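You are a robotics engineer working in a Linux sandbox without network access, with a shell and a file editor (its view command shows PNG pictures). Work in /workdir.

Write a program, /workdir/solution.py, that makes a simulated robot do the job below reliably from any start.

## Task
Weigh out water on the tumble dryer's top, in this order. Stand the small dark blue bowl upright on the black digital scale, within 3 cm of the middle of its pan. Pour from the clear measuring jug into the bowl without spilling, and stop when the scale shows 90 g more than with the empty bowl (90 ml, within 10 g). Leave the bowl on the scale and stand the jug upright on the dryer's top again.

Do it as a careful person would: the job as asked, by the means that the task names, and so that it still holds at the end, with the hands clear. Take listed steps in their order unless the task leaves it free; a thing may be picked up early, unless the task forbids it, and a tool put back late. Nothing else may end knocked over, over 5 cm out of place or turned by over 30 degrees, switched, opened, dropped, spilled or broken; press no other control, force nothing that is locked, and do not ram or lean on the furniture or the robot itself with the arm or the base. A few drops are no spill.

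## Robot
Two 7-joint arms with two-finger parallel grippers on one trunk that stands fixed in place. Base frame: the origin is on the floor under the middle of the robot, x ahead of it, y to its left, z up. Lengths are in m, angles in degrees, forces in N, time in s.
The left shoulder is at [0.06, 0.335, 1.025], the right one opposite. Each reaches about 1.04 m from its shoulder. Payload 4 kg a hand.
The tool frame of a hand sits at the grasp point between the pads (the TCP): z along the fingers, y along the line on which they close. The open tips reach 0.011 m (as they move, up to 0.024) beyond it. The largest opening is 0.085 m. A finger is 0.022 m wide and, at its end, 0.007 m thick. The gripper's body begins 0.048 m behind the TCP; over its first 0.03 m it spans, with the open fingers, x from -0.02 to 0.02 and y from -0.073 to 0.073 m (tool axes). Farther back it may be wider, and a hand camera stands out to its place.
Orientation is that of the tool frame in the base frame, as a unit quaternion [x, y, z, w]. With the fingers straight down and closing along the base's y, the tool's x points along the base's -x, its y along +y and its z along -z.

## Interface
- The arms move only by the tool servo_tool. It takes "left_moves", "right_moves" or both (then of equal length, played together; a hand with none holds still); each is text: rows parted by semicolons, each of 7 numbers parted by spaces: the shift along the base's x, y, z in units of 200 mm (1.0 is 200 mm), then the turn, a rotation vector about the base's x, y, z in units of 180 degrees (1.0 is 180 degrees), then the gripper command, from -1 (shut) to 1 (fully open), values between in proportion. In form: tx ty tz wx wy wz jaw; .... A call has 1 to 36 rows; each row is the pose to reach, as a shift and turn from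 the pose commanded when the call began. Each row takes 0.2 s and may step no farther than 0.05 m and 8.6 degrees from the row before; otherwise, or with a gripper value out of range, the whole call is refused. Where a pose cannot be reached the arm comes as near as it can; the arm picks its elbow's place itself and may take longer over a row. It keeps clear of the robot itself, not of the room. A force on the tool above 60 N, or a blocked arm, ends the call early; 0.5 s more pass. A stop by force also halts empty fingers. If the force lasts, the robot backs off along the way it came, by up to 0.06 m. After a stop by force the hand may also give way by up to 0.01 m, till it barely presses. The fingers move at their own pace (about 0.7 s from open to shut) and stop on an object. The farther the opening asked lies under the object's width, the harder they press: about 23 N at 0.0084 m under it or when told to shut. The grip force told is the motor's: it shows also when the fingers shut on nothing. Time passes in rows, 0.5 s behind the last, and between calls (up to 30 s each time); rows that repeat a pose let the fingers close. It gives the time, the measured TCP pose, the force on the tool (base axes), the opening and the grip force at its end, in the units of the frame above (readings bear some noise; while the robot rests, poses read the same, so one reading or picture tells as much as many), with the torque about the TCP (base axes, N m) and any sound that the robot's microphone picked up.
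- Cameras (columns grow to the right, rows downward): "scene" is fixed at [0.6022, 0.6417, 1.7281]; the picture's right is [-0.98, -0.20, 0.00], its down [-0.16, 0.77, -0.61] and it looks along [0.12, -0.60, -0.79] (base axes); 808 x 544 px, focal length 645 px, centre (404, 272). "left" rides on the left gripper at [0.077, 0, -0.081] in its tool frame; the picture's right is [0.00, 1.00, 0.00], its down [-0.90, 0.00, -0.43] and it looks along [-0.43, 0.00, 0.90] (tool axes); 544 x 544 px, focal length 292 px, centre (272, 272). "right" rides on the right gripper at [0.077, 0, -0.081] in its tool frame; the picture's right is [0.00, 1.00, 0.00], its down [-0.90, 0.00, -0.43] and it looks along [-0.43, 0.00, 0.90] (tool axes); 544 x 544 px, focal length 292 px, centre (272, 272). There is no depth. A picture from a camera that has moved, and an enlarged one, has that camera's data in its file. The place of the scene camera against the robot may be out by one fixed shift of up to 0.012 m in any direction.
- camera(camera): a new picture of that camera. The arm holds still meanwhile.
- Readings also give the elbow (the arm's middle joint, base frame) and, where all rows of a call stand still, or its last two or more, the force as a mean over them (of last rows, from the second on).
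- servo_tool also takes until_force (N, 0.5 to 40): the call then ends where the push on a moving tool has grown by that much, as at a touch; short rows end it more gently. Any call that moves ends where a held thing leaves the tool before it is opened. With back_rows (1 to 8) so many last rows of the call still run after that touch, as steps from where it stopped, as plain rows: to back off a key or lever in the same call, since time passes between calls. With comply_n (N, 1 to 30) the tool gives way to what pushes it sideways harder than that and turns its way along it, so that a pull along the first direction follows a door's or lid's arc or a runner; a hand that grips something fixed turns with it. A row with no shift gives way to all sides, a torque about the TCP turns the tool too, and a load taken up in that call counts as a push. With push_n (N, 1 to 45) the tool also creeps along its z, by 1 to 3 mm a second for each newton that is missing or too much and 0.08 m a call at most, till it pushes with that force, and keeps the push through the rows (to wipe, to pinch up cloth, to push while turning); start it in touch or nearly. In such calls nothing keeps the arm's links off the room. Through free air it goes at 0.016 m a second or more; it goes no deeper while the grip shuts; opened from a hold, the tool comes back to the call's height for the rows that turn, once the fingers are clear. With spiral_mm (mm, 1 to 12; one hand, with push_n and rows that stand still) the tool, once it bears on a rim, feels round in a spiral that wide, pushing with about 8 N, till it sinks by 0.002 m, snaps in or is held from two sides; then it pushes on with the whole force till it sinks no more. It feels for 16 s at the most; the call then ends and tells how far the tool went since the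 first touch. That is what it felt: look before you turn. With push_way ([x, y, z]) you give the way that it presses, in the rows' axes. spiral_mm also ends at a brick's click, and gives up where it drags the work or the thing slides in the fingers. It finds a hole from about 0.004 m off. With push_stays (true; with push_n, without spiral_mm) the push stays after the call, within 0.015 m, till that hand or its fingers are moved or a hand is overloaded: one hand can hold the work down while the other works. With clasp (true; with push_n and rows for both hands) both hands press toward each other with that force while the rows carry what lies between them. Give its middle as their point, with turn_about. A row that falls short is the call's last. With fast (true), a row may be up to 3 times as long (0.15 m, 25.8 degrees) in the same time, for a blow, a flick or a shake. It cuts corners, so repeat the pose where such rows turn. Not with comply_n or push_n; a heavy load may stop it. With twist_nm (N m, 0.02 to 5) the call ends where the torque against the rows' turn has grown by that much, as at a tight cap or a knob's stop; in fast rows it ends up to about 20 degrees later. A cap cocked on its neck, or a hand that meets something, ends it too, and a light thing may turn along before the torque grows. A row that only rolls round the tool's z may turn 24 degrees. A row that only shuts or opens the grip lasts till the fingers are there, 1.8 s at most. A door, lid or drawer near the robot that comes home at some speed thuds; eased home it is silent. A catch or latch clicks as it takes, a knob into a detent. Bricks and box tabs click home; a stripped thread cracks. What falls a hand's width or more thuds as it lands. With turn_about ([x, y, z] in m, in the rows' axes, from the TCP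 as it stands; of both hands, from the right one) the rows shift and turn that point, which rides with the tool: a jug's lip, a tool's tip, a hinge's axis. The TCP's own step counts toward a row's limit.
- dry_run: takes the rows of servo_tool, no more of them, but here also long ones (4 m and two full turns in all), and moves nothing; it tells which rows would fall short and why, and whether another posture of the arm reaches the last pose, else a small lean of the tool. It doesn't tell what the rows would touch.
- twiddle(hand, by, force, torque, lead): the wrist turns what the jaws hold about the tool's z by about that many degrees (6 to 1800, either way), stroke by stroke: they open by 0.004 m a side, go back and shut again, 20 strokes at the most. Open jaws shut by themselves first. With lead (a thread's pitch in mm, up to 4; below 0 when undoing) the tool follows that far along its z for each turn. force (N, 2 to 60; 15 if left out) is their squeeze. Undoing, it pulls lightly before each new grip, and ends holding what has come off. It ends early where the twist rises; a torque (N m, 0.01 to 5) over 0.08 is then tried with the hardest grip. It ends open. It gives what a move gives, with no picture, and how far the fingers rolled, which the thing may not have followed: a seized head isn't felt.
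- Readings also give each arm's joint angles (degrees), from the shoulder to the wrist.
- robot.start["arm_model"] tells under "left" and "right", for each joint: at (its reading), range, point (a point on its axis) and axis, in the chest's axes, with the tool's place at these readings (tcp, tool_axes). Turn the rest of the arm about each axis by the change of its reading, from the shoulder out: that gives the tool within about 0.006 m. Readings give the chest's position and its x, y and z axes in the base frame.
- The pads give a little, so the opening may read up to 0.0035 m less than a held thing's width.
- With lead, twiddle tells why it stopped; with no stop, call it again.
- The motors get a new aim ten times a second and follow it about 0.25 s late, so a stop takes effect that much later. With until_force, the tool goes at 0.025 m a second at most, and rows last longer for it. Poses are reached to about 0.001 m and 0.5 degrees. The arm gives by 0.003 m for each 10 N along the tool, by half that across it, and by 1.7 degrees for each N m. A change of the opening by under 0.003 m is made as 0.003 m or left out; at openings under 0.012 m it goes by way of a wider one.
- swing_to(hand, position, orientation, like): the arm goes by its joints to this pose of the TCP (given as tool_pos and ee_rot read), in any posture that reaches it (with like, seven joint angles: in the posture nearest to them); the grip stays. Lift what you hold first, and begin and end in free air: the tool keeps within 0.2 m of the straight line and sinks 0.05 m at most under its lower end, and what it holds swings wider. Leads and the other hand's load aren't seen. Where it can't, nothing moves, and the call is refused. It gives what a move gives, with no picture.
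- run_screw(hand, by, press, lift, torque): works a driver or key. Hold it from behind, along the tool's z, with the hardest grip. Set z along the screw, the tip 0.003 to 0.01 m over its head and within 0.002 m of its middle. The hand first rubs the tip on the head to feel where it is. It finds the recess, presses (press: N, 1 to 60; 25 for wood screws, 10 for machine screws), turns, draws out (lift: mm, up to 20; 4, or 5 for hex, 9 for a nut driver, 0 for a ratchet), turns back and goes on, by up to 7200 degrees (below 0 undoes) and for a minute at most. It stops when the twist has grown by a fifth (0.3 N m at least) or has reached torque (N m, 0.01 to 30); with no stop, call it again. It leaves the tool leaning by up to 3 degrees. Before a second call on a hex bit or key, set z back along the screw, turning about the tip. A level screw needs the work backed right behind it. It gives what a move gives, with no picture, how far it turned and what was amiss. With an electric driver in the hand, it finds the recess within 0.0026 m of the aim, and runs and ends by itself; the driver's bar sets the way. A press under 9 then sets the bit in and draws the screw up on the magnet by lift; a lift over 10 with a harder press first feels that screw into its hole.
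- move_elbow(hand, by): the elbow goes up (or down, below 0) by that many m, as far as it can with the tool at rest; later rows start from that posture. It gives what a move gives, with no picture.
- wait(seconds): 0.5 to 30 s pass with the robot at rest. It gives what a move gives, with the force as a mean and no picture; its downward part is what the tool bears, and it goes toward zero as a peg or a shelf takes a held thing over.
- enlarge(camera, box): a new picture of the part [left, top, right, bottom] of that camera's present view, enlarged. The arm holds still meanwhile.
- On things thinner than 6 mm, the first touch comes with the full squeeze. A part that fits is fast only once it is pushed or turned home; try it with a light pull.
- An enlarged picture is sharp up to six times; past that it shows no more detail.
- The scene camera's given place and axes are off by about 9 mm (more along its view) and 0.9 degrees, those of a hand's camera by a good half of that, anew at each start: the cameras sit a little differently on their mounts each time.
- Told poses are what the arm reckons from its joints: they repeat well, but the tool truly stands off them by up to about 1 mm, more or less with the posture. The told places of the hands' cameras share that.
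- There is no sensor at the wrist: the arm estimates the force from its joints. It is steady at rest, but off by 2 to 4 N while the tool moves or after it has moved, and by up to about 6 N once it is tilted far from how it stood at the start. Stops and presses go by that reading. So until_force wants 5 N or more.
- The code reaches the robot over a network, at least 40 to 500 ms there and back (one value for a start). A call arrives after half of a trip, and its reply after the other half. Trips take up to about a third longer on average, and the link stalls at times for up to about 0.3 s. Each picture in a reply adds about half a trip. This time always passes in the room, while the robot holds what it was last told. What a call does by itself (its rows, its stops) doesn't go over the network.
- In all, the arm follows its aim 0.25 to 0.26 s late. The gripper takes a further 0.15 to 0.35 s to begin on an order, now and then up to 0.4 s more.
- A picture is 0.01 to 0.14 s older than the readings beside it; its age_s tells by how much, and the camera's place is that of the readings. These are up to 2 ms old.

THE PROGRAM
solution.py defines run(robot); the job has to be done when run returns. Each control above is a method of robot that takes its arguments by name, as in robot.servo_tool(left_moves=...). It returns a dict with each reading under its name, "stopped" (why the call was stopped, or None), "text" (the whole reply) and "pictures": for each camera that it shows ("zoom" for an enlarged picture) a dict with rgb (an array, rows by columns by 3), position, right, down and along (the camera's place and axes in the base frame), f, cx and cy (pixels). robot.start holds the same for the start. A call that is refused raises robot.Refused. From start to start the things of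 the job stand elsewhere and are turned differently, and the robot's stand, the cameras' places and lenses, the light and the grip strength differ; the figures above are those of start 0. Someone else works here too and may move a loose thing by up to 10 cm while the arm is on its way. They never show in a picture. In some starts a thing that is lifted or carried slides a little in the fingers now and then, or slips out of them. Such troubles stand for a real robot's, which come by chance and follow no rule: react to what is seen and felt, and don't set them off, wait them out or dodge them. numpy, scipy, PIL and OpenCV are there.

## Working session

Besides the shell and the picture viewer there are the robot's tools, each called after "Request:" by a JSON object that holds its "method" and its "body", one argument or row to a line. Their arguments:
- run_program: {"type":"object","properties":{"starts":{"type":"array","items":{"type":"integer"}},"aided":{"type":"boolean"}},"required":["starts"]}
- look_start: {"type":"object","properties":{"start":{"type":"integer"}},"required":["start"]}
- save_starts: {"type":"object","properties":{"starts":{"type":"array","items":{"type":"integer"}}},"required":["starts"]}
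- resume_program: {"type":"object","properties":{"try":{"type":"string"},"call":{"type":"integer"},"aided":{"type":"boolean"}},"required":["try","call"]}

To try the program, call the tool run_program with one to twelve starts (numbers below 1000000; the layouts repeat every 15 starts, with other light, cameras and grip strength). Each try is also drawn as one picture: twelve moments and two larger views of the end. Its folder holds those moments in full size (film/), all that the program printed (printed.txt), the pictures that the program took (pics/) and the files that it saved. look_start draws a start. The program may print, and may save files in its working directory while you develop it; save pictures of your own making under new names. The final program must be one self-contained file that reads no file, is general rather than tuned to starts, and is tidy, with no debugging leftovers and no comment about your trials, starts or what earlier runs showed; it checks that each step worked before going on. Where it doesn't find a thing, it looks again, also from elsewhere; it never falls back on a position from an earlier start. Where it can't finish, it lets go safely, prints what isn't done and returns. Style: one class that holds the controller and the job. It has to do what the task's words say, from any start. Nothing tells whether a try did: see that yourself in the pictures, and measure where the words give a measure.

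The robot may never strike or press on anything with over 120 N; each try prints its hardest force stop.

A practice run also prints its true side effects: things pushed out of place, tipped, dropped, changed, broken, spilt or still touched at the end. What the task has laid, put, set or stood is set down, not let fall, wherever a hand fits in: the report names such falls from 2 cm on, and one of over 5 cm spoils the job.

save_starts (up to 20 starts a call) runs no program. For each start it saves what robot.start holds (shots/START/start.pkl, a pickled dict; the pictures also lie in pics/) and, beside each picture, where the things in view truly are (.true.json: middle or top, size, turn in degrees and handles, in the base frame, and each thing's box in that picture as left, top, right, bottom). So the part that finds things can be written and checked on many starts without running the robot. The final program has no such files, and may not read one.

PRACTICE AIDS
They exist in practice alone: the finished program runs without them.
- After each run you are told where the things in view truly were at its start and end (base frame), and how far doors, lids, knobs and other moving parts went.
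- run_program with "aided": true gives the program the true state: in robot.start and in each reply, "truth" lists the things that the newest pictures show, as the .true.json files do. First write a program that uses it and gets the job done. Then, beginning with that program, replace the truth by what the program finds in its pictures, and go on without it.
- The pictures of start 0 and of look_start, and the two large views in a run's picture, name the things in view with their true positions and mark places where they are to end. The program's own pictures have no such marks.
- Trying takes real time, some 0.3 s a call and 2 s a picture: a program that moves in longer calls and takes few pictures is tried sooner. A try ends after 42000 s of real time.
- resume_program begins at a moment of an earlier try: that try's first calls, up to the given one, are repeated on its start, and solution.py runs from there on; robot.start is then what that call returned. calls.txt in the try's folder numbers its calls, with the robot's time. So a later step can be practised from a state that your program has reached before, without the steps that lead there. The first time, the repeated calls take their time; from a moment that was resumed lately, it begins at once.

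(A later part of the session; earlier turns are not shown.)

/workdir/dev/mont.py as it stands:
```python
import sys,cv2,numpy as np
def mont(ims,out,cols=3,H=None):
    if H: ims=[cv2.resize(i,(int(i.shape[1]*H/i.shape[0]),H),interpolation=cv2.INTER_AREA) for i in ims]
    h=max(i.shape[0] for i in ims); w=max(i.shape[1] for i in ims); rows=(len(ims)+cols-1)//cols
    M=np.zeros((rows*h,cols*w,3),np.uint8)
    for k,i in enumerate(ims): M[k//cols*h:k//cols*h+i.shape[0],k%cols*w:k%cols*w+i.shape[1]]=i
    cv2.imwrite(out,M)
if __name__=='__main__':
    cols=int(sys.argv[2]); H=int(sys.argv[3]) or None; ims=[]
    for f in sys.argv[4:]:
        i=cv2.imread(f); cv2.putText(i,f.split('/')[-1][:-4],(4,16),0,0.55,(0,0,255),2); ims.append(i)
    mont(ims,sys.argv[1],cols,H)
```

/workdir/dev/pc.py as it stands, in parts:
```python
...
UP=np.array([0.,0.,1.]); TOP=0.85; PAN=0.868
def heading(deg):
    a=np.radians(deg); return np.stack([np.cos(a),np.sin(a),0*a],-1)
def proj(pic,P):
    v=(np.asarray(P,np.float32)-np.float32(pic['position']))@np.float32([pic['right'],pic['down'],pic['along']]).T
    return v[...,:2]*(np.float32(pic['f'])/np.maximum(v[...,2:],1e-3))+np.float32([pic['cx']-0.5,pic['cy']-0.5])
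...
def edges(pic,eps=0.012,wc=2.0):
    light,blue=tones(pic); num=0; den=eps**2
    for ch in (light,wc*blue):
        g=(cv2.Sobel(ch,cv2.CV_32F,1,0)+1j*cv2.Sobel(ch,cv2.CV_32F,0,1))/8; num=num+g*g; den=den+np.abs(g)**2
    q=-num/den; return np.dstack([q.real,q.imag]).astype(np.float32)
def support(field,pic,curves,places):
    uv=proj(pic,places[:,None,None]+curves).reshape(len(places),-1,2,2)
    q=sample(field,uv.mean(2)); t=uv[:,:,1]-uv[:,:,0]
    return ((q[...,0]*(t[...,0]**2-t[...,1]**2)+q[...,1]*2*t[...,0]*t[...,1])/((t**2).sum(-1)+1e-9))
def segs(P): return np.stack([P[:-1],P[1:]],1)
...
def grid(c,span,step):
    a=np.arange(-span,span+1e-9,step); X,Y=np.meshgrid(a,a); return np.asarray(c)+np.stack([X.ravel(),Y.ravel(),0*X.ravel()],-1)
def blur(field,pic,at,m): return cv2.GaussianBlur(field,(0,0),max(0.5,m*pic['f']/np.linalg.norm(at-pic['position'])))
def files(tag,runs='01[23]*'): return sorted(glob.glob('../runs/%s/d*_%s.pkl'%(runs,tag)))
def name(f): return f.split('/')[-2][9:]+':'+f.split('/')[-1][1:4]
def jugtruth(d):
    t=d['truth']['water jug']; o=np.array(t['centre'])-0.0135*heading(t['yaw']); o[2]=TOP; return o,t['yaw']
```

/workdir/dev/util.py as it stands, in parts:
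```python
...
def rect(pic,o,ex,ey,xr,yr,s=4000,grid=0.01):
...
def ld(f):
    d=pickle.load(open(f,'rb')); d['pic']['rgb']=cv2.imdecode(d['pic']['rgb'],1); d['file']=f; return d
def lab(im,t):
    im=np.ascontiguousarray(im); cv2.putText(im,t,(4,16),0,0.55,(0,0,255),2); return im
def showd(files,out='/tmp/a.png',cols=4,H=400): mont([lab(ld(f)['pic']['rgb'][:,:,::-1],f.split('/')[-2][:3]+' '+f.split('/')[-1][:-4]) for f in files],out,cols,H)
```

```bash
cd /workdir; cat dev/rd.py; echo ------; cat dev/util.py; echo -----; cat dev/pc.py; echo -----; cat dev/tb.py; nproc
```

```text
DIG=["00000ff01ff81e7c3c3c3c1c381e381e381e781e781e381e381e3c1e3c1c3c3c1ffc0ff807f00000",
    "000003e00fe03fe03fe011e001e001e001e001e001e001e001e001e001e001e007f03ffe3ffe0000",
    "01800ff03ff83efc7c3c383c003c003c007c00f801f007e00f801f003e003c007ffc7ffe7ffe0000",
    "00000ff01ff83ffc3c3c381e001c003c01f803f003f8007c001e001e381e7c1e3f7e1ffc0ff80000",
    "0000007800f801f803f803f807380f380e381c3838383838787c7fff7fff007c0038003800380000",
    "00003ffc3ffc3c003800380038003ff07ff87ffc3c3c001e001e001e301e783c7ffc3ff81ff00000",
    "01800ff01ff83e7c3c3c3800780079e07ff87ffc7c3c783c781e781e781c3c3c3e7c1ff80ff00000",
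    "00007ffc7ffc03fc003c0078007000f001e001e003c003c00780078007800f000f000f000f000000",
    "01801ff03ff83c3c783c783c783c3c3c1ff80ff03ff83c3c781e781e781e783e7c3c3ffc1ff00000",
    "01000ff03ff83e78783c783c781c781e783e7c3e3ffe1ffe071e001c003c383c3ef83ff81fe00300"]
GL=[cv2.GaussianBlur(cv2.resize(np.unpackbits(np.frombuffer(bytes.fromhex(d),np.uint8)).reshape(20,16).astype(np.float32),(32,40)),(0,0),0.7) for d in DIG]
def lcd_crop(pic,lcd):
    X,Y=np.meshgrid(np.linspace(0.05,-0.05,400),np.linspace(0.03,-0.03,240)); uv=project(pic,lcd+np.stack([Y,X,0*X],-1)).astype(np.float32)
    g=cv2.remap(cv2.cvtColor(pic['rgb'],cv2.COLOR_RGB2GRAY),uv[...,0],uv[...,1],cv2.INTER_LINEAR)
    m=(g>0.5*(np.percentile(g,10)+np.percentile(g[90:150,120:280],85))).astype(np.uint8)
    cs=[c for c in cv2.findContours(m,cv2.RETR_EXTERNAL,cv2.CHAIN_APPROX_NONE)[0] if cv2.pointPolygonTest(cv2.convexHull(c),(200,120),False)>=0]
    c=max(cs,key=cv2.contourArea)[:,0].astype(np.float32); q=np.array([c[np.argmax(c@d)] for d in ([-1,-1],[1,-1],[1,1],[-1,1])])
    return cv2.warpPerspective(g,cv2.getPerspectiveTransform(q,np.float32([[0,0],[239,0],[239,95],[0,95]])),(240,96))
def read(pic,lcd):
  try:
    c=lcd_crop(pic,lcd)[4:-4,4:-4]; lo,hi=np.percentile(c,[5,80]); ink=np.clip((hi-c)/(hi-lo),0,1).astype(np.float32)
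    x,y,w,h,_=max([s for s in cv2.connectedComponentsWithStats((ink>0.5).astype(np.uint8))[2][1:] if s[3]>40],key=lambda s:s[0]); v=0
    for k in range(3):
        sx,sy=h*0.756/32,h/40; cx=x+w/2-h*(1.15+0.756*k)-0.5; cy=y+h*0.26-0.5
        s=cv2.warpAffine(cv2.GaussianBlur(ink,(0,0),1.0),np.float32([[sx,0,cx-sx*20.5],[0,sy,cy-sy*24.5]]),(42,50),flags=cv2.INTER_LINEAR|cv2.WARP_INVERSE_MAP)
        if s[5:-5,5:-5].mean()<0.1: break
        sc=[cv2.matchTemplate(s,g,cv2.TM_CCOEFF_NORMED).max() for g in GL]
        if max(sc)<0.8: return None
        v+=int(np.argmax(sc))*10**k
    return v
  except ValueError: return None
------
import json,glob,os,cv2,numpy as np
from mont import mont
np.set_printoptions(precision=4,suppress=True,linewidth=200)
def load(path):
    path=path[:-4] if path.endswith('.png') else path
    d=json.load(open(path+'.json')); d={k:(np.array(v) if isinstance(v,list) else v) for k,v in d.items()}
    d['rgb']=cv2.imread(path+'.png')[:,:,::-1].copy(); return d
def project(pic,P):
    d=np.asarray(P,float)-pic['position']; z=d@np.asarray(pic['along'])
    return np.stack([pic['cx']+pic['f']*(d@np.asarray(pic['right']))/z,pic['cy']+pic['f']*(d@np.asarray(pic['down']))/z],-1)
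def rect(pic,o,ex,ey,xr,yr,s=4000,grid=0.01):
    xs=np.arange(xr[0],xr[1],1/s); ys=np.arange(yr[1],yr[0],-1/s); X,Y=np.meshgrid(xs,ys)
    uv=project(pic,np.asarray(o)+X[...,None]*np.asarray(ex)+Y[...,None]*np.asarray(ey)).astype(np.float32)
    im=cv2.remap(pic['rgb'],uv[...,0],uv[...,1],cv2.INTER_CUBIC)[:,:,::-1].copy()
    if grid:
        for x in np.arange(np.ceil(xr[0]/grid),xr[1]/grid):
            for y in np.arange(np.ceil(yr[0]/grid),yr[1]/grid):
                cv2.circle(im,(int(round((x*grid-xr[0])*s)),int(round((yr[1]-y*grid)*s))),1,(0,0,255) if x%5 or y%5 else (0,255,255),-1)
            if x%2==0: cv2.putText(im,'%d'%round(x*grid*1000),(int((x*grid-xr[0])*s)-10,12),0,0.4,(255,0,0),1)
        for y in np.arange(np.ceil(yr[0]/grid),yr[1]/grid): cv2.putText(im,'%d'%round(y*grid*1000),(0,int((yr[1]-y*grid)*s)+4),0,0.4,(255,0,0),1)
    return im
import pickle
def ld(f):
    d=pickle.load(open(f,'rb')); d['pic']['rgb']=cv2.imdecode(d['pic']['rgb'],1); d['file']=f; return d
def lab(im,t):
    im=np.ascontiguousarray(im); cv2.putText(im,t,(4,16),0,0.55,(0,0,255),2); return im
def showd(files,out='/tmp/a.png',cols=4,H=400): mont([lab(ld(f)['pic']['rgb'][:,:,::-1],f.split('/')[-2][:3]+' '+f.split('/')[-1][:-4]) for f in files],out,cols,H)
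-----
from util import *
import time
UP=np.array([0.,0.,1.]); TOP=0.85; PAN=0.868
def heading(deg):
    a=np.radians(deg); return np.stack([np.cos(a),np.sin(a),0*a],-1)
def proj(pic,P):
    v=(np.asarray(P,np.float32)-np.float32(pic['position']))@np.float32([pic['right'],pic['down'],pic['along']]).T
    return v[...,:2]*(np.float32(pic['f'])/np.maximum(v[...,2:],1e-3))+np.float32([pic['cx']-0.5,pic['cy']-0.5])
def sample(im,uv):
    out=cv2.remap(im,uv.reshape(-1,uv.shape[-2],2),None,cv2.INTER_LINEAR); return out.reshape(uv.shape[:-1]+im.shape[2:])
def tones(pic):
    lg=np.log(cv2.GaussianBlur(pic['rgb'].astype(np.float32),(0,0),0.7)+12); blue=lg[...,2]-lg[...,0]
    return lg.mean(2),blue-np.median(blue)
def edges(pic,eps=0.012,wc=2.0):
    light,blue=tones(pic); num=0; den=eps**2
    for ch in (light,wc*blue):
        g=(cv2.Sobel(ch,cv2.CV_32F,1,0)+1j*cv2.Sobel(ch,cv2.CV_32F,0,1))/8; num=num+g*g; den=den+np.abs(g)**2
    q=-num/den; return np.dstack([q.real,q.imag]).astype(np.float32)
def support(field,pic,curves,places):
    uv=proj(pic,places[:,None,None]+curves).reshape(len(places),-1,2,2)
    q=sample(field,uv.mean(2)); t=uv[:,:,1]-uv[:,:,0]
    return ((q[...,0]*(t[...,0]**2-t[...,1]**2)+q[...,1]*2*t[...,0]*t[...,1])/((t**2).sum(-1)+1e-9))
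def segs(P): return np.stack([P[:-1],P[1:]],1)
def ring(r,z,n=48): return segs(heading(np.linspace(0,360,n+1))*r/np.cos(np.pi/n)+UP*z)
def grid(c,span,step):
    a=np.arange(-span,span+1e-9,step); X,Y=np.meshgrid(a,a); return np.asarray(c)+np.stack([X.ravel(),Y.ravel(),0*X.ravel()],-1)
def blur(field,pic,at,m): return cv2.GaussianBlur(field,(0,0),max(0.5,m*pic['f']/np.linalg.norm(at-pic['position'])))
def files(tag,runs='01[23]*'): return sorted(glob.glob('../runs/%s/d*_%s.pkl'%(runs,tag)))
def name(f): return f.split('/')[-2][9:]+':'+f.split('/')[-1][1:4]
def jugtruth(d):
    t=d['truth']['water jug']; o=np.array(t['centre'])-0.0135*heading(t['yaw']); o[2]=TOP; return o,t['yaw']
-----
from pc import *
RIM=np.concatenate([ring(0.044,0.043),ring(0.041,0.043)])
def find_bowl(pic,near,span,pan):
    f=edges(pic,0.02); light,blue=tones(pic); pl=grid(near,span,0.004)
    def lift(pl): pl[:,2]=np.where((np.abs(pl[:,0]-pan[0]+0.018)<0.11)&(np.abs(pl[:,1]-pan[1])<0.085),PAN,TOP); return pl
    pl=lift(pl); disc=np.concatenate([ring(r,0.043,16)[:,0] for r in (0.025,0.034,0.042)])
    b=np.minimum(sample(blue,proj(pic,pl[:,None]+disc)),0.4).mean(1); pl=pl[b>0.1]; b=b[b>0.1]
    if not len(pl): return None
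    s=support(blur(f,pic,near,0.002),pic,RIM[::2],pl).mean(1)*b
    pl=lift(grid(pl[s.argmax()],0.005,0.001)); s2=support(blur(f,pic,near,0.0006),pic,RIM,pl).mean(1)
    return pl[s2.argmax()],s2.max(),b[s.argmax()]
if __name__=='__main__':
  for tag in ['left_over','left_bowlhover','left_bowlat','left_placed','left_watch','right_over','scene_all']:
    out=[]
    for f in files(tag):
        d=ld(f); B=np.array(d['truth']['lather bowl']['centre']); pan=np.array(d['truth']['powder scale pan']['top']); t=time.process_time()
        wide='hover' not in tag and 'at' !=tag[-2:]
        r=find_bowl(d['pic'],np.array([0.8,0.05,TOP]) if wide else np.r_[B[:2],TOP]+[0.05,0.03,0],0.35 if wide else 0.14,pan)
        out.append((name(f),None) if r is None else (name(f),((r[0]-B)[:2]*1000).round().astype(int).tolist(),round(float(r[1]),2),round(float(r[2]),2)))
    print(tag,round(time.process_time()-t,2),' '.join(str(o).replace(' ','').replace("'",'') for o in out))
2
```

```bash
cd /workdir/dev; cat mont.py; python -c "
from pc import *
showd(files('right_jug')[::2][:12],'/tmp/a.png',4,400)
print(len(files('right_jug')))
showd(files('right_over')[::2][:12],'/tmp/b.png',4,400)
"
```

```text
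import sys,cv2,numpy as np
def mont(ims,out,cols=3,H=None):
    if H: ims=[cv2.resize(i,(int(i.shape[1]*H/i.shape[0]),H),interpolation=cv2.INTER_AREA) for i in ims]
    h=max(i.shape[0] for i in ims); w=max(i.shape[1] for i in ims); rows=(len(ims)+cols-1)//cols
    M=np.zeros((rows*h,cols*w,3),np.uint8)
    for k,i in enumerate(ims): M[k//cols*h:k//cols*h+i.shape[0],k%cols*w:k%cols*w+i.shape[1]]=i
    cv2.imwrite(out,M)
if __name__=='__main__':
    cols=int(sys.argv[2]); H=int(sys.argv[3]) or None; ims=[]
    for f in sys.argv[4:]:
        i=cv2.imread(f); cv2.putText(i,f.split('/')[-1][:-4],(4,16),0,0.55,(0,0,255),2); ims.append(i)
    mont(ims,sys.argv[1],cols,H)
32
```

View /tmp/a.png

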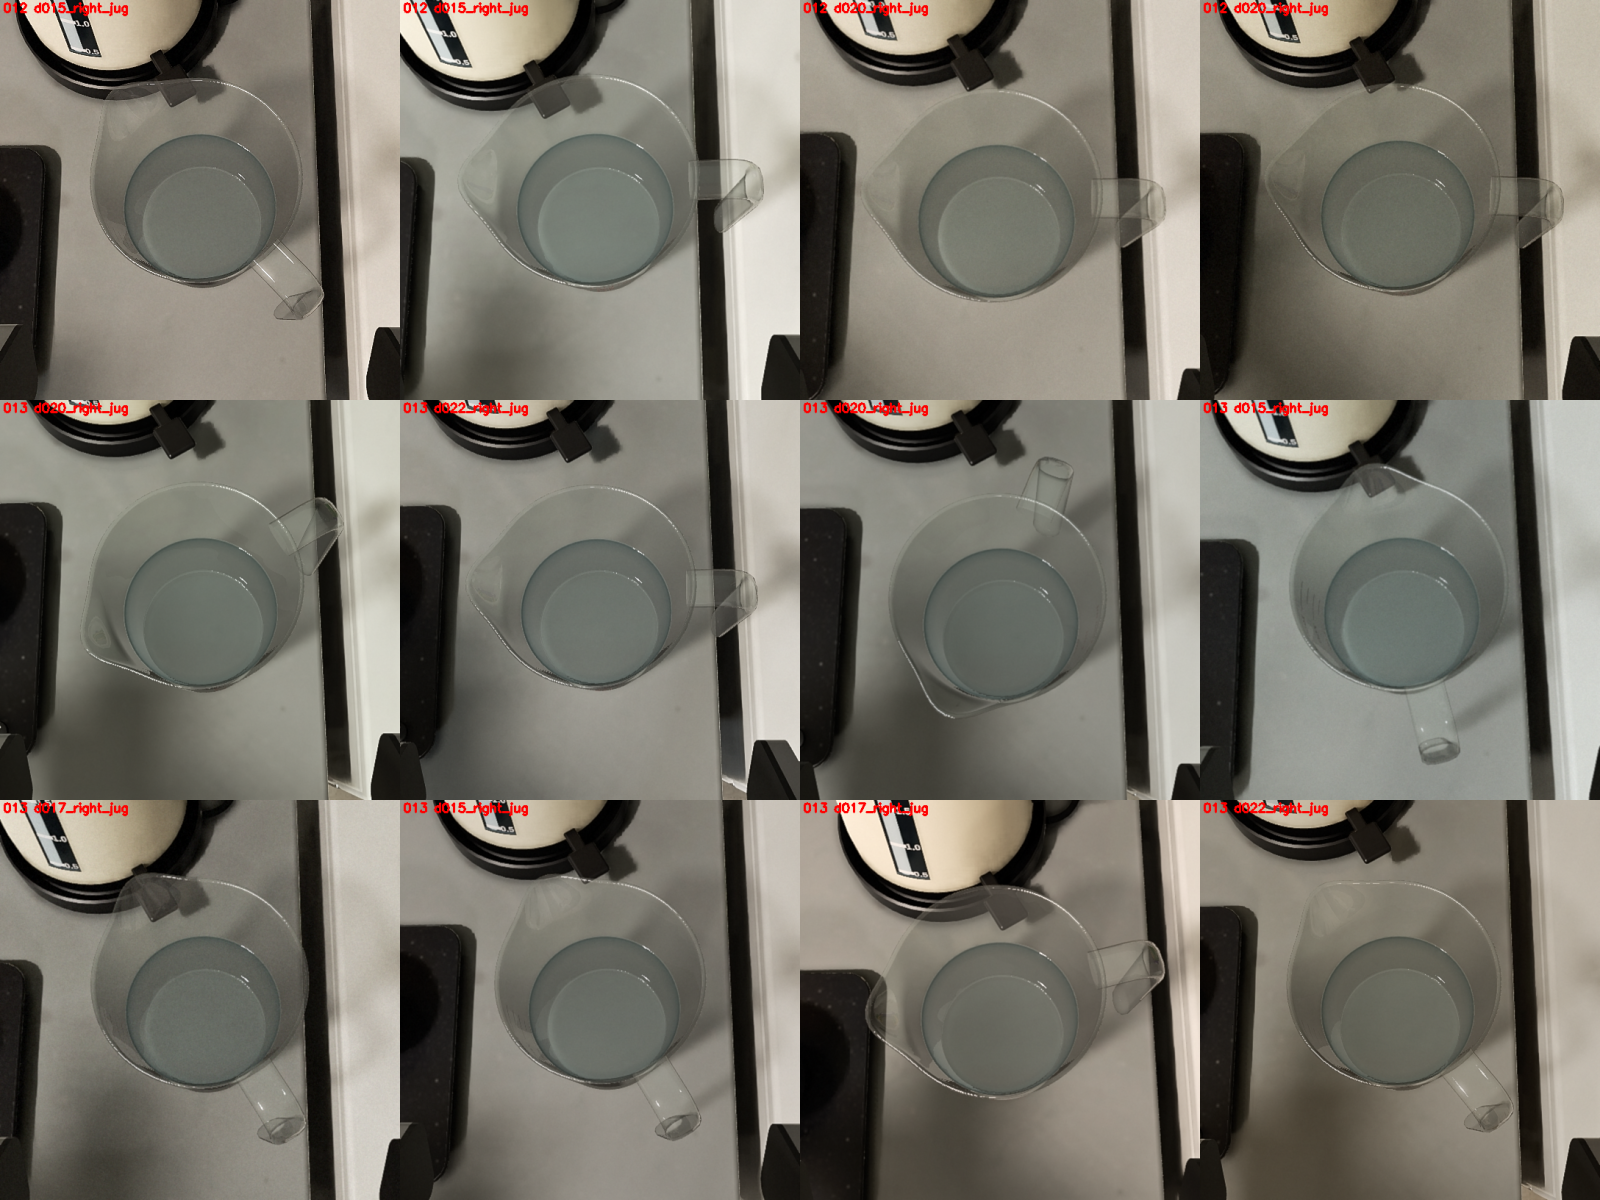

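View /tmp/b.png

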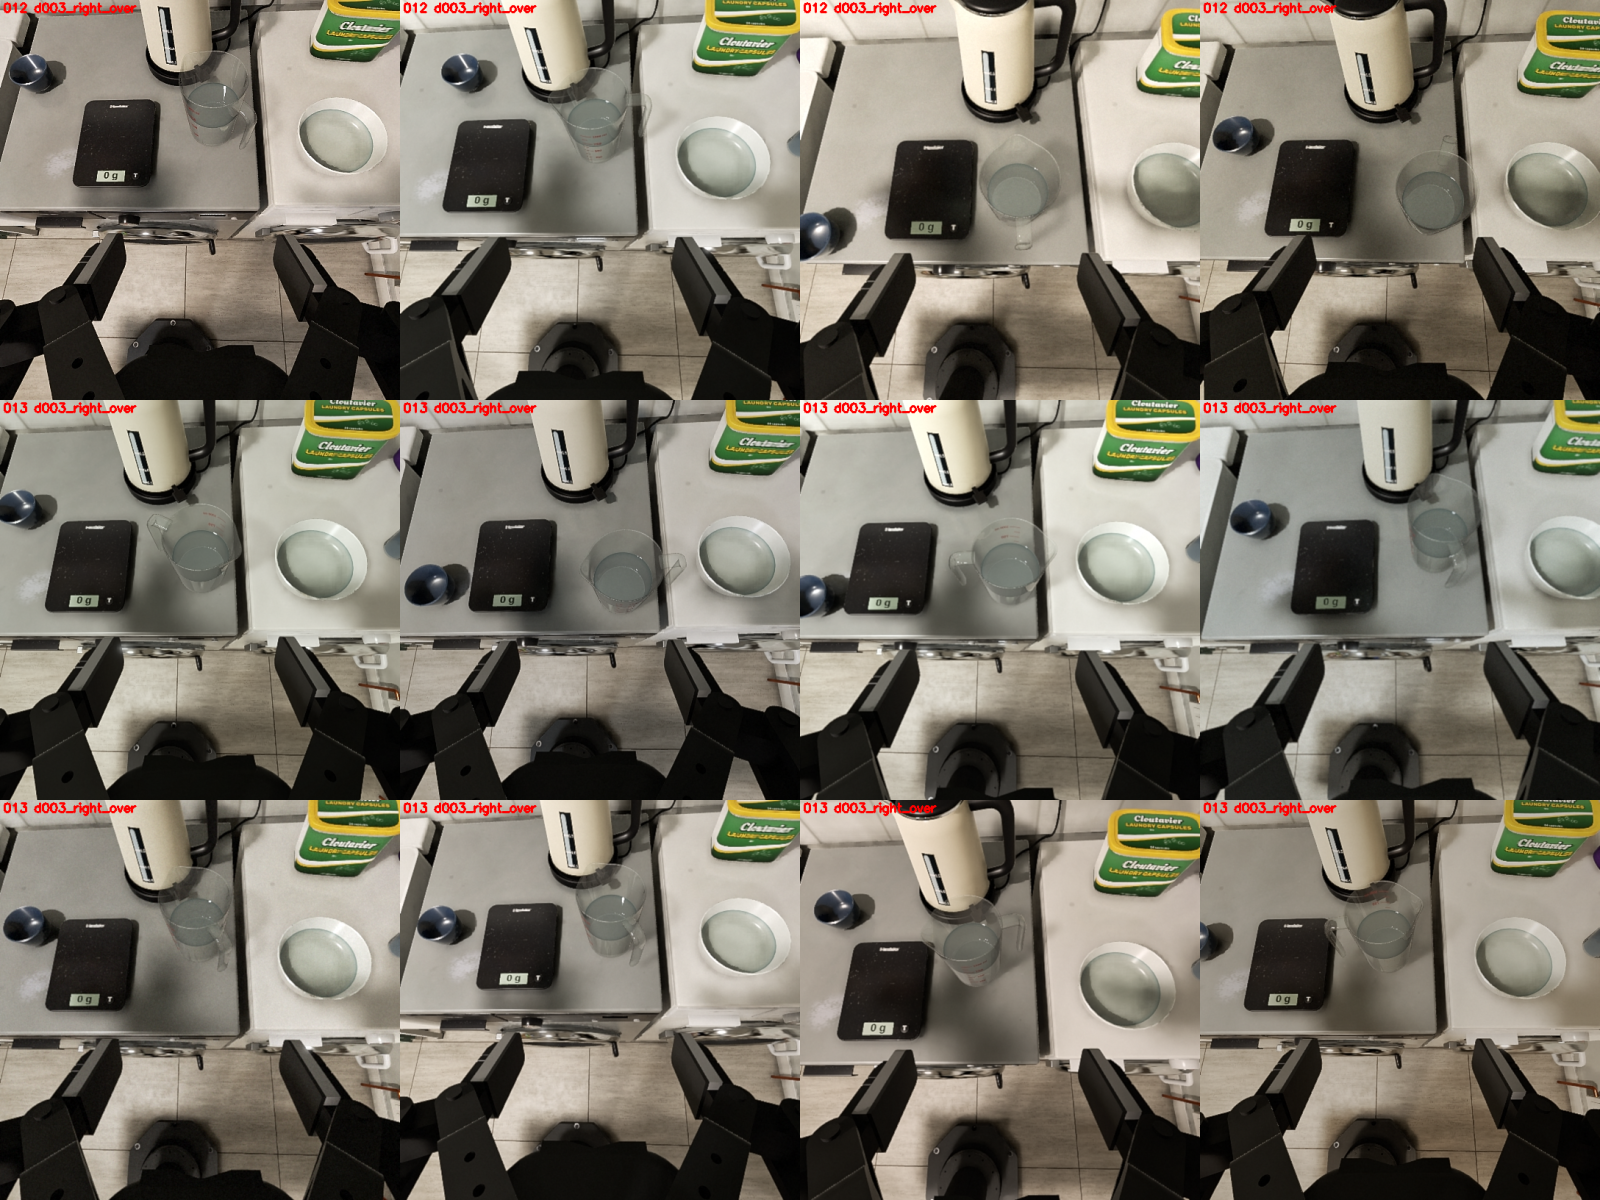

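```bash
cd /workdir/dev; cat > tj0.py <<'E'
from pc import *
ims={0.145:[],0.135:[]}
for f in files('right_jug'):
    d=ld(f); pic=d['pic']; o,yaw=jugtruth(d); fl=edges(pic,0.012)
    ang=np.r_[np.linspace(-130,130,41)]+yaw
    C=segs(heading(ang)*0.0595+UP*0.145)
    pl=grid(o,0.012,0.0005); s=support(blur(fl,pic,o+UP*0.14,0.0005),pic,C,pl).mean(1); p=pl[s.argmax()]
    print(name(f),((p-o)[:2]*1000).round(1),s.max().round(2),yaw)
    mag=np.linalg.norm(fl,axis=2); pp=dict(pic,rgb=np.dstack([mag*255]*3).astype(np.uint8))
    pp['cx']-=0.5; pp['cy']-=0.5
    for z in ims: ims[z].append(rect(pp,p+UP*z,heading(yaw),heading(yaw+90),(-0.09,0.12),(-0.08,0.08),5000,0).astype(float))
out=[]
for z in ims:
    im=np.clip(np.mean(ims[z],0)*1.5,0,255).astype(np.uint8)
    for x in range(-9,13):
        for y in range(-8,9): cv2.circle(im,(int((x*0.01+0.09)*5000),int((0.08-y*0.01)*5000)),1,(0,0,255) if x%5 or y%5 else (0,255,255),-1)
    out.append(im)
cv2.imwrite('/tmp/a.png',out[0])
m=np.mean(ims[0.145],0)[...,0]
for a in range(0,181,5):
    r=np.arange(0.052,0.08,0.0002); v=0
    for sg in (1,-1):
        P=heading(sg*a)*r[:,None]; v=v+cv2.remap(m.astype(np.float32),((P[:,0]+0.09)*5000).astype(np.float32)[None],((0.08-P[:,1])*5000).astype(np.float32)[None],1)[0]
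    v=np.convolve(v,np.ones(7)/7,'same'); print(a,round(r[v.argmax()]*1000,1),end='; ')
E
python tj0.py
```

```text
10:015 [5. 4.] 0.52 -137.0
10:020 [2.5 5. ] 0.58 -92.0
14:015 [4.  5.5] 0.72 -89.0
5:015 [-1.5  5. ] 0.7 -176.0
5:020 [-4.5  3.5] 0.67 -91.0
7:015 [-2.   1.5] 0.58 -16.0
7:020 [0.5 4. ] 0.69 -94.0
15:015 [ 0.  -1.5] 0.54 62.0
15:020 [1. 3.] 0.61 -59.0
16:017 [-1.   8.5] 0.53 -84.0
16:022 [0.  7.5] 0.54 -91.0
17:015 [-5.  -1.5] 0.64 94.0
17:020 [-6.   2.5] 0.6 -22.0
17:025 [-4.5  2.5] 0.65 -76.0
18:015 [1.5 0. ] 0.72 -167.0
18:020 [0.5 1. ] 0.69 -90.0
19:017 [3.5 0. ] 0.72 -149.0
19:022 [2.  0.5] 0.64 -87.0
21:015 [7.5 1. ] 0.5 -150.0
21:020 [2. 2.] 0.57 -92.0
23:017 [-1.  3.] 0.69 -77.0
24:017 [2.  0.5] 0.63 101.0
24:022 [3.  4.5] 0.63 -142.0
24:027 [2.  5.5] 0.64 -91.0
26:015 [-2.5 -1. ] 0.37 73.0
26:020 [-5. 10.] 0.48 -37.0
26:025 [-4.5 10.5] 0.46 -92.0
27:015 [-2.5 -2. ] 0.6 82.0
27:020 [-3.   2.5] 0.59 -25.0
27:025 [-2.   3.5] 0.66 -76.0
28:015 [-3.5  0. ] 0.71 154.0
28:020 [-4.   1.5] 0.72 -106.0
0 59.4; 5 59.4; 10 59.4; 15 59.4; 20 59.4; 25 59.2; 30 59.2; 35 59.2; 40 59.4; 45 59.2; 50 59.4; 55 59.2; 60 59.0; 65 59.2; 70 59.2; 75 59.0; 80 59.0; 85 59.0; 90 57.6; 95 57.2; 100 57.2; 105 58.8; 110 58.8; 115 56.8; 120 57.2; 125 57.2; 130 57.2; 135 57.2; 140 58.6; 145 57.0; 150 57.6; 155 58.4; 160 60.0; 165 62.2; 170 65.2; 175 69.6; 180 69.2; 
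```

View /tmp/a.png

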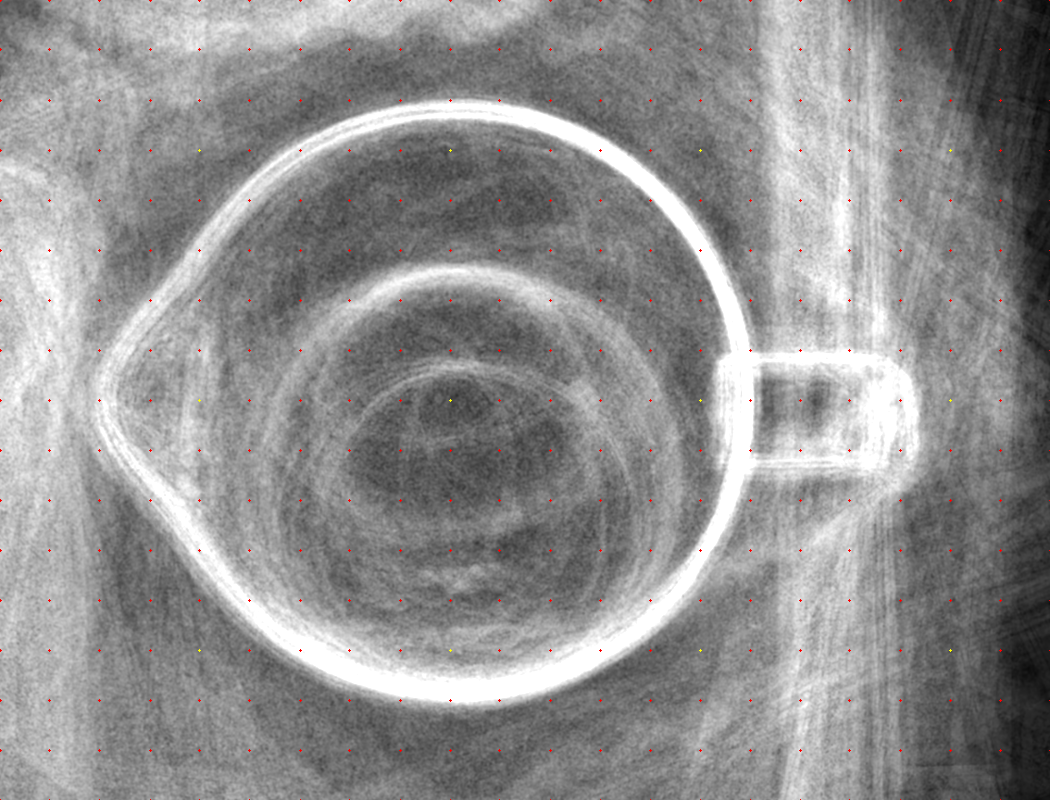

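```bash
cd /workdir/dev; cat > tf0.py <<'E'
from pc import *
ims=[]
for f in files('right_over')[::2][:6]:
    d=ld(f); pic=d['pic']; T=d['tool']; im=(255*(pic['rgb'][:,:,::-1]/255)**0.6).astype(np.uint8)
    im=cv2.resize(im,None,fx=4,fy=4,interpolation=cv2.INTER_CUBIC)
    for sg in (1,-1):
        for y in (0.0425,0.0495):
            P=np.array([[0.011,y*sg,-0.026],[0.011,y*sg,0.011],[-0.011,y*sg,0.011],[-0.011,y*sg,-0.026]])@T[:3,:3].T+T[:3,3]
            cv2.polylines(im,[((proj(pic,P)+0.5)*4).astype(np.int32)],True,(0,0,255),1)
    ims.append(lab(im[1180:1800,400:1800].copy(),name(f)+' %.0f %.4f'%(pic['f'],d['gap'])))
mont(ims,'/tmp/a.png',2,400)
E
python tf0.py
```

```text
(no output)
```

View /tmp/a.png

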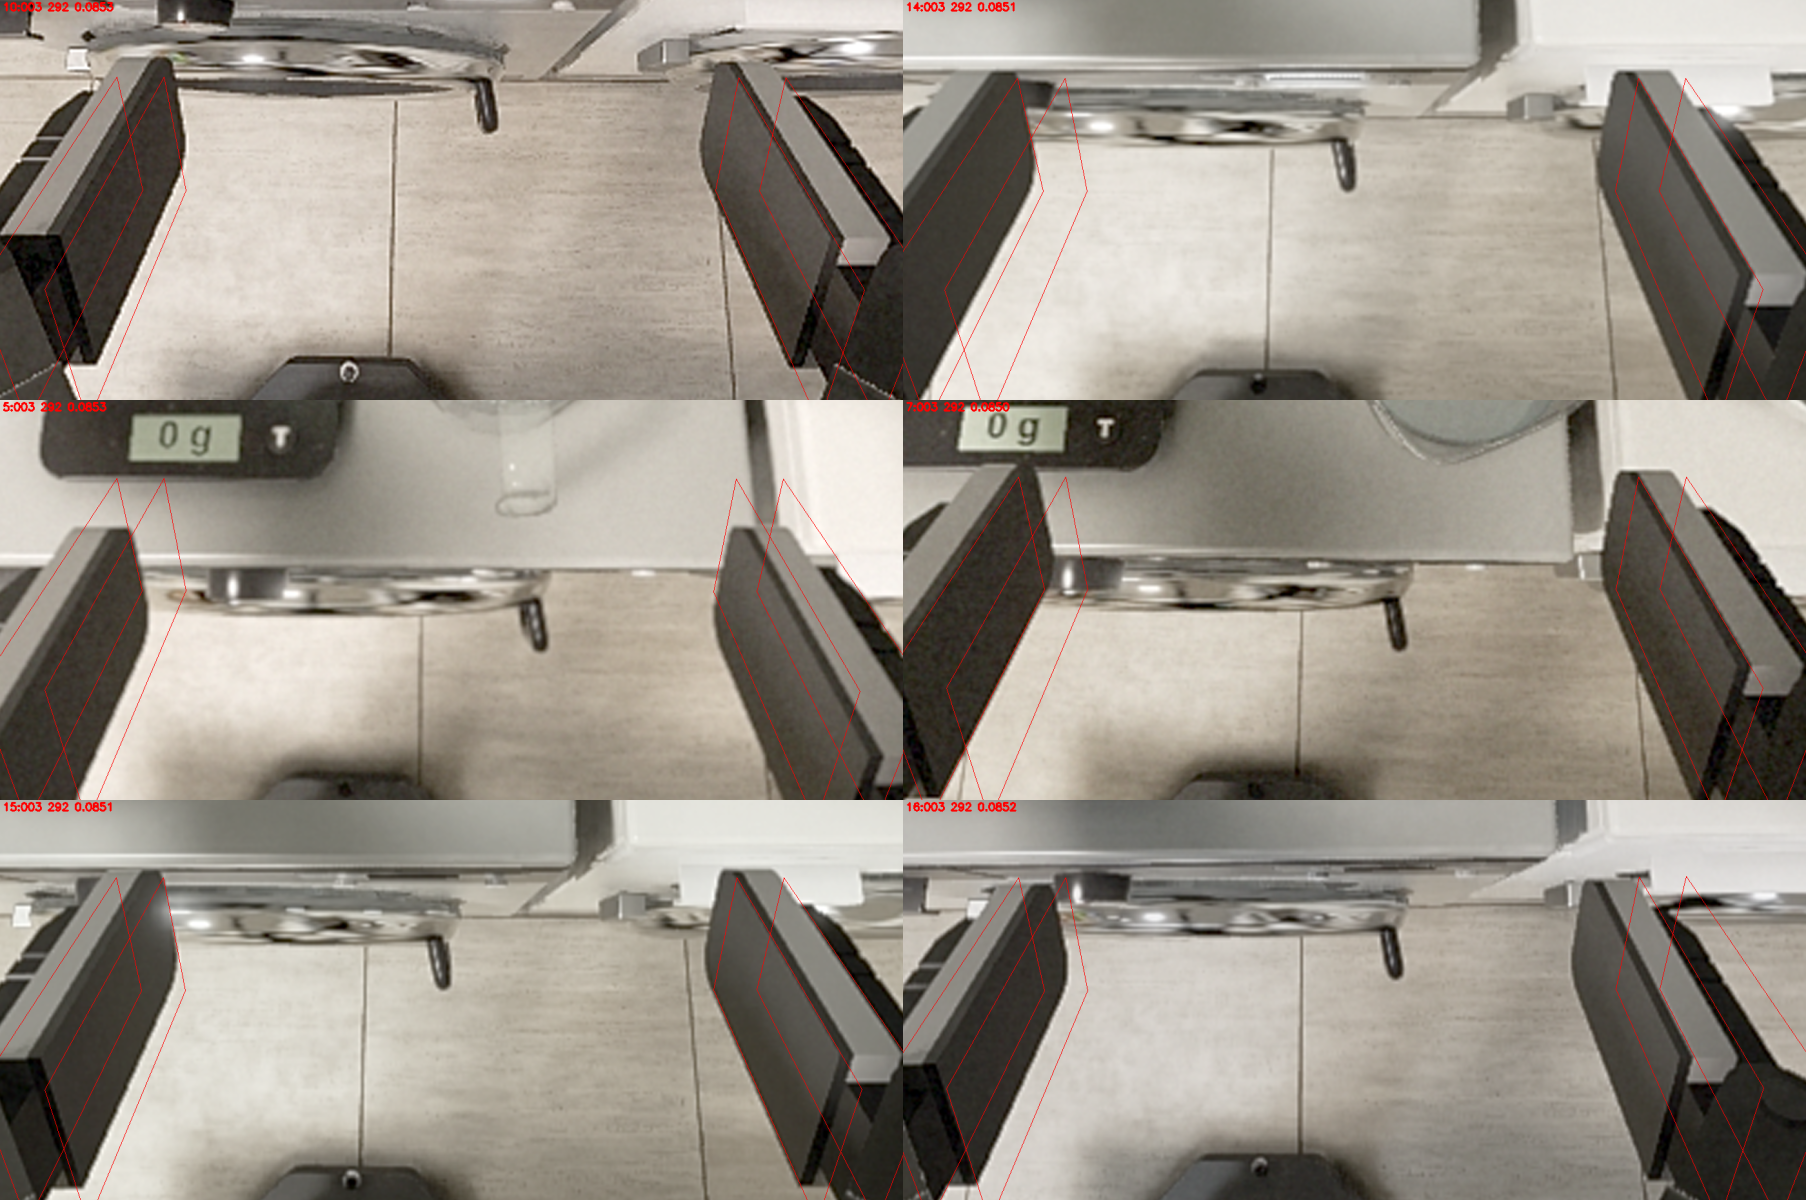

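```bash
cd /workdir/dev; cat >> pc.py <<'E'
def line(a,b,n=6): return segs(np.linspace(a,b,n+1))
def cube(c,span,step):
    ax=[np.arange(-s,s+1e-9,step) for s in np.broadcast_to(span,3)]
    return np.asarray(c)+np.stack(np.meshgrid(*ax),-1).reshape(-1,3)
def search(field,pic,curves,near,span,steps):
    for step in steps:
        pl=cube(near,span,step); s=support(blur(field,pic,near+curves.mean((0,1)),step*0.6),pic,curves,pl).mean(1); near=pl[s.argmax()]; span=np.minimum(span,step*1.5)
    return near,s.max()
E
cat > tf1.py <<'E'
from pc import *
def pads(tip=0.012,back=-0.024,y0=0.0425,y1=0.044,y2=0.0505,x=0.011):
    P=np.concatenate([line([-x,y0,back+0.002],[-x,y0,tip-0.004]),line([-x+0.003,y0,tip],[x-0.003,y0,tip],4),line([x,y1,tip-0.001],[x,y2-0.001,tip-0.001],3),
      line([x,y1,back+0.002],[x,y1,tip-0.003]),line([x,y2,back+0.002],[x,y2,tip-0.003]),line([x,y1,back],[x,y2,back],3)])
    return np.concatenate([P,P*[1,-1,1]])
def calib(d,P=pads()):
    T=d['tool']; pic=d['pic']; R=T[:3,:3]
    p,s=search(edges(pic,0.03),pic,P@R.T,T[:3,3],0.016,(0.002,0.0007,0.0002))
    return -(p-T[:3,3])@R,s
if __name__=='__main__':
  ims=[]
  for f in files('right_over')+files('right_jugwide')[::3]+files('left_over'):
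    d=ld(f); t=time.process_time(); e,s=calib(d); print(name(f),d['cam'],d['tag'],(e*1000).round(1),round(s,2),round(time.process_time()-t,2))
    pic=d['pic']; T=d['tool']; im=(255*(pic['rgb'][:,:,::-1]/255)**0.6).astype(np.uint8)
    im=cv2.resize(im,None,fx=4,fy=4,interpolation=cv2.INTER_CUBIC)
    cv2.polylines(im,((proj(pic,(pads()-e)@T[:3,:3].T+T[:3,3])+0.5)*4).astype(np.int32),False,(0,0,255),1)
    ims.append(lab(im[1180:1800,400:1800].copy(),name(f)))
  mont(ims[:12:2],'/tmp/a.png',2,350)
E
python tf1.py | sort -n | awk '{printf "%s | ", $0; if(NR%2==0) print ""}'
```

```text
5:002 left over [ 3.6 -2.7 -6.1] 0.72 0.12 | 5:003 right over [1.4 2.5 9.1] 0.72 0.12 | 
5:013 right over [1.5 2.5 8.7] 0.73 0.11 | 5:014 right jugwide [2.2 3.4 8.1] 0.75 0.11 | 
7:002 left over [ 1.7 -1.4  8.3] 0.72 0.11 | 7:003 right over [-4.3  4.   2.5] 0.65 0.11 | 
7:013 right over [-3.6  3.9  2.2] 0.66 0.11 | 7:019 right jugwide [-4.7  3.7  2. ] 0.63 0.11 | 
10:002 left over [6.3 1.5 4.6] 0.73 0.12 | 10:003 right over [ 0.2  1.8 -4.9] 0.68 0.14 | 
10:013 right over [ 0.2  1.8 -4.6] 0.69 0.12 | 10:014 right jugwide [-1.   1.3 -3.6] 0.69 0.11 | 
14:002 left over [ 8.  -1.6  0.3] 0.76 0.12 | 14:003 right over [-5.4  5.4  5. ] 0.75 0.12 | 
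14:013 right over [-5.4  5.4  5. ] 0.75 0.12 | 15:002 left over [-3.4 -0.5  6.3] 0.77 0.11 | 
15:003 right over [-1.1  1.3 -0.7] 0.75 0.11 | 15:013 right over [-1.1  1.3 -0.4] 0.73 0.12 | 
16:002 left over [ 0.3 -3.6  2.1] 0.67 0.11 | 16:003 right over [ 4.2  5.3 -4.3] 0.69 0.11 | 
16:015 right over [ 4.5  5.3 -4.3] 0.69 0.11 | 16:016 right jugwide [ 4.   5.4 -5.3] 0.77 0.12 | 
17:002 left over [0.8 1.2 3.6] 0.7 0.11 | 17:003 right over [3.  2.4 5. ] 0.77 0.11 | 
17:013 right over [3.  2.3 5. ] 0.76 0.11 | 17:019 right jugwide [3.7 2.5 4. ] 0.82 0.11 | 
18:002 left over [7.4 2.1 1.3] 0.7 0.11 | 18:003 right over [-3.1 -1.3  5.4] 0.72 0.11 | 
18:013 right over [-2.9 -1.1  5.4] 0.71 0.11 | 18:019 right jugwide [-2.5 -1.6  5.6] 0.7 0.11 | 
19:002 left over [-1.   3.1  8.8] 0.79 0.11 | 19:003 right over [-2.2  0.6  3. ] 0.68 0.11 | 
19:015 right over [-2.2  0.6  3. ] 0.69 0.11 | 21:002 left over [-0.7  5.4  1.5] 0.77 0.12 | 
21:003 right over [-1.4  2.1 -5.2] 0.73 0.11 | 21:013 right over [-1.2  2.3 -5.1] 0.73 0.11 | 
21:014 right jugwide [-1.2  2.3 -4.5] 0.68 0.11 | 23:002 left over [-2.2 -1.   6.5] 0.72 0.11 | 
23:003 right over [-0.3  2.   8.5] 0.77 0.11 | 23:015 right over [-0.1  2.2  8.6] 0.77 0.11 | 
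24:002 left over [  6.9   2.1 -12.1] 0.71 0.11 | 24:003 right over [ 0.1  2.7 -0.5] 0.73 0.11 | 
24:015 right over [ 0.4  2.7 -0.5] 0.73 0.11 | 24:016 right jugwide [-0.1  2.7 -1. ] 0.72 0.12 | 
26:002 left over [ 0.5 -1.8  8.6] 0.68 0.11 | 26:003 right over [ 4.7  5.7 -9.1] 0.7 0.11 | 
26:013 right over [ 4.1  5.9 -7.5] 0.71 0.11 | 26:014 right jugwide [ 5.1  6.1 -8.8] 0.7 0.12 | 
27:002 left over [ 4.4  0.4 10. ] 0.63 0.12 | 27:003 right over [3.  1.7 0. ] 0.73 0.11 | 
27:013 right over [2.6 1.5 0.4] 0.74 0.11 | 27:014 right jugwide [ 3.1  1.2 -0.2] 0.78 0.12 | 
28:002 left over [-0.6  0.3 -0.7] 0.75 0.12 | 28:003 right over [2.4 2.8 6.7] 0.68 0.11 | 
28:013 right over [2.6 2.9 7.2] 0.69 0.12 | 28:014 right jugwide [3.  3.2 6.6] 0.73 0.12 | 
```

View /tmp/a.png

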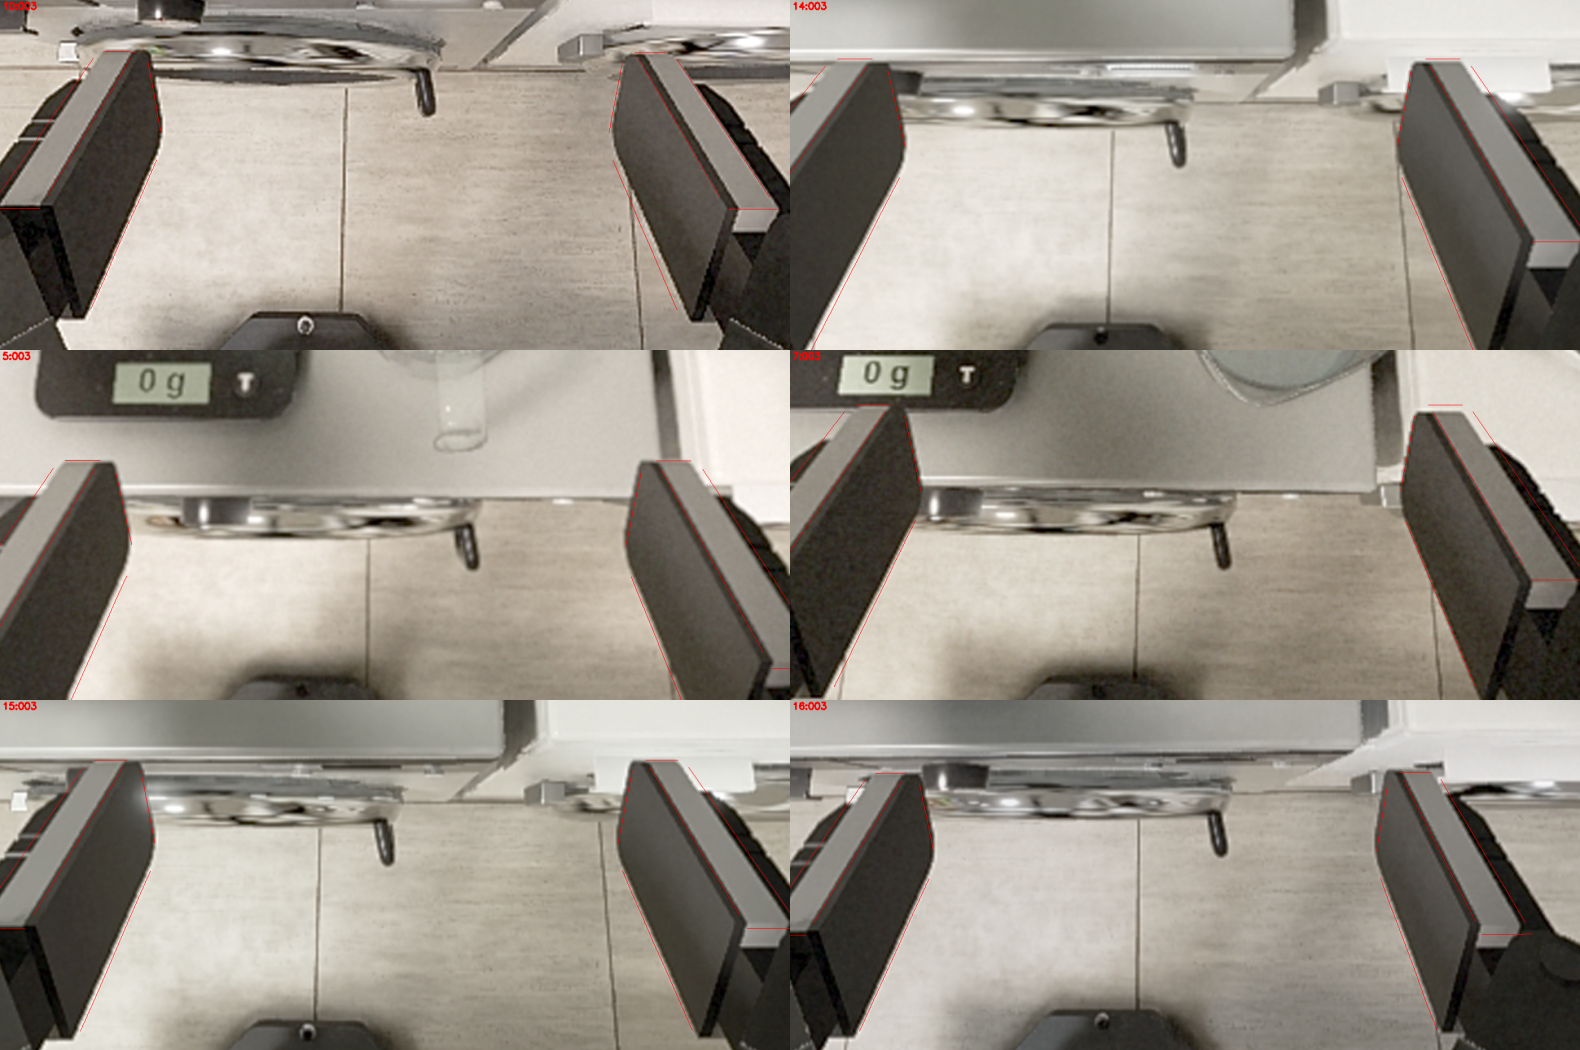

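```bash
cd /workdir/dev; cat > tf2.py <<'E'
from tf1 import *
D=[ld(f) for f in files('right_over')[::4]+files('left_over')[::3]]
for d in D: d['F']=edges(d['pic'],0.03); d['e']=calib(d)[0]
def sc(p):
    P=pads(**p); t=[]
    for d in D:
        T=d['tool']; R=T[:3,:3]; t.append(search(d['F'],d['pic'],P@R.T,T[:3,3]-R@d['e'],0.0024,(0.0006,0.0002))[1])
    return np.mean(t)
p=dict(tip=0.012,back=-0.024,y0=0.0425,y1=0.044,y2=0.0505,x=0.011); b=sc(p)
for it in range(2):
  for k in ('x','y2','y1','back'):
    for dv in (-0.0006,-0.0003,0.0003,0.0006):
        q=dict(p); q[k]=round(q[k]+dv,5); s=sc(q)
        if s>b: b,p=s,q
  print(p,b)
E
time python tf2.py
```

```text
{'tip': 0.012, 'back': -0.0237, 'y0': 0.0425, 'y1': 0.0449, 'y2': 0.0496, 'x': 0.0101} 0.8912872
{'tip': 0.012, 'back': -0.0237, 'y0': 0.0425, 'y1': 0.0449, 'y2': 0.0499, 'x': 0.0101} 0.90218264
real	0m12.646s
user	0m12.426s
sys	0m0.112s
```

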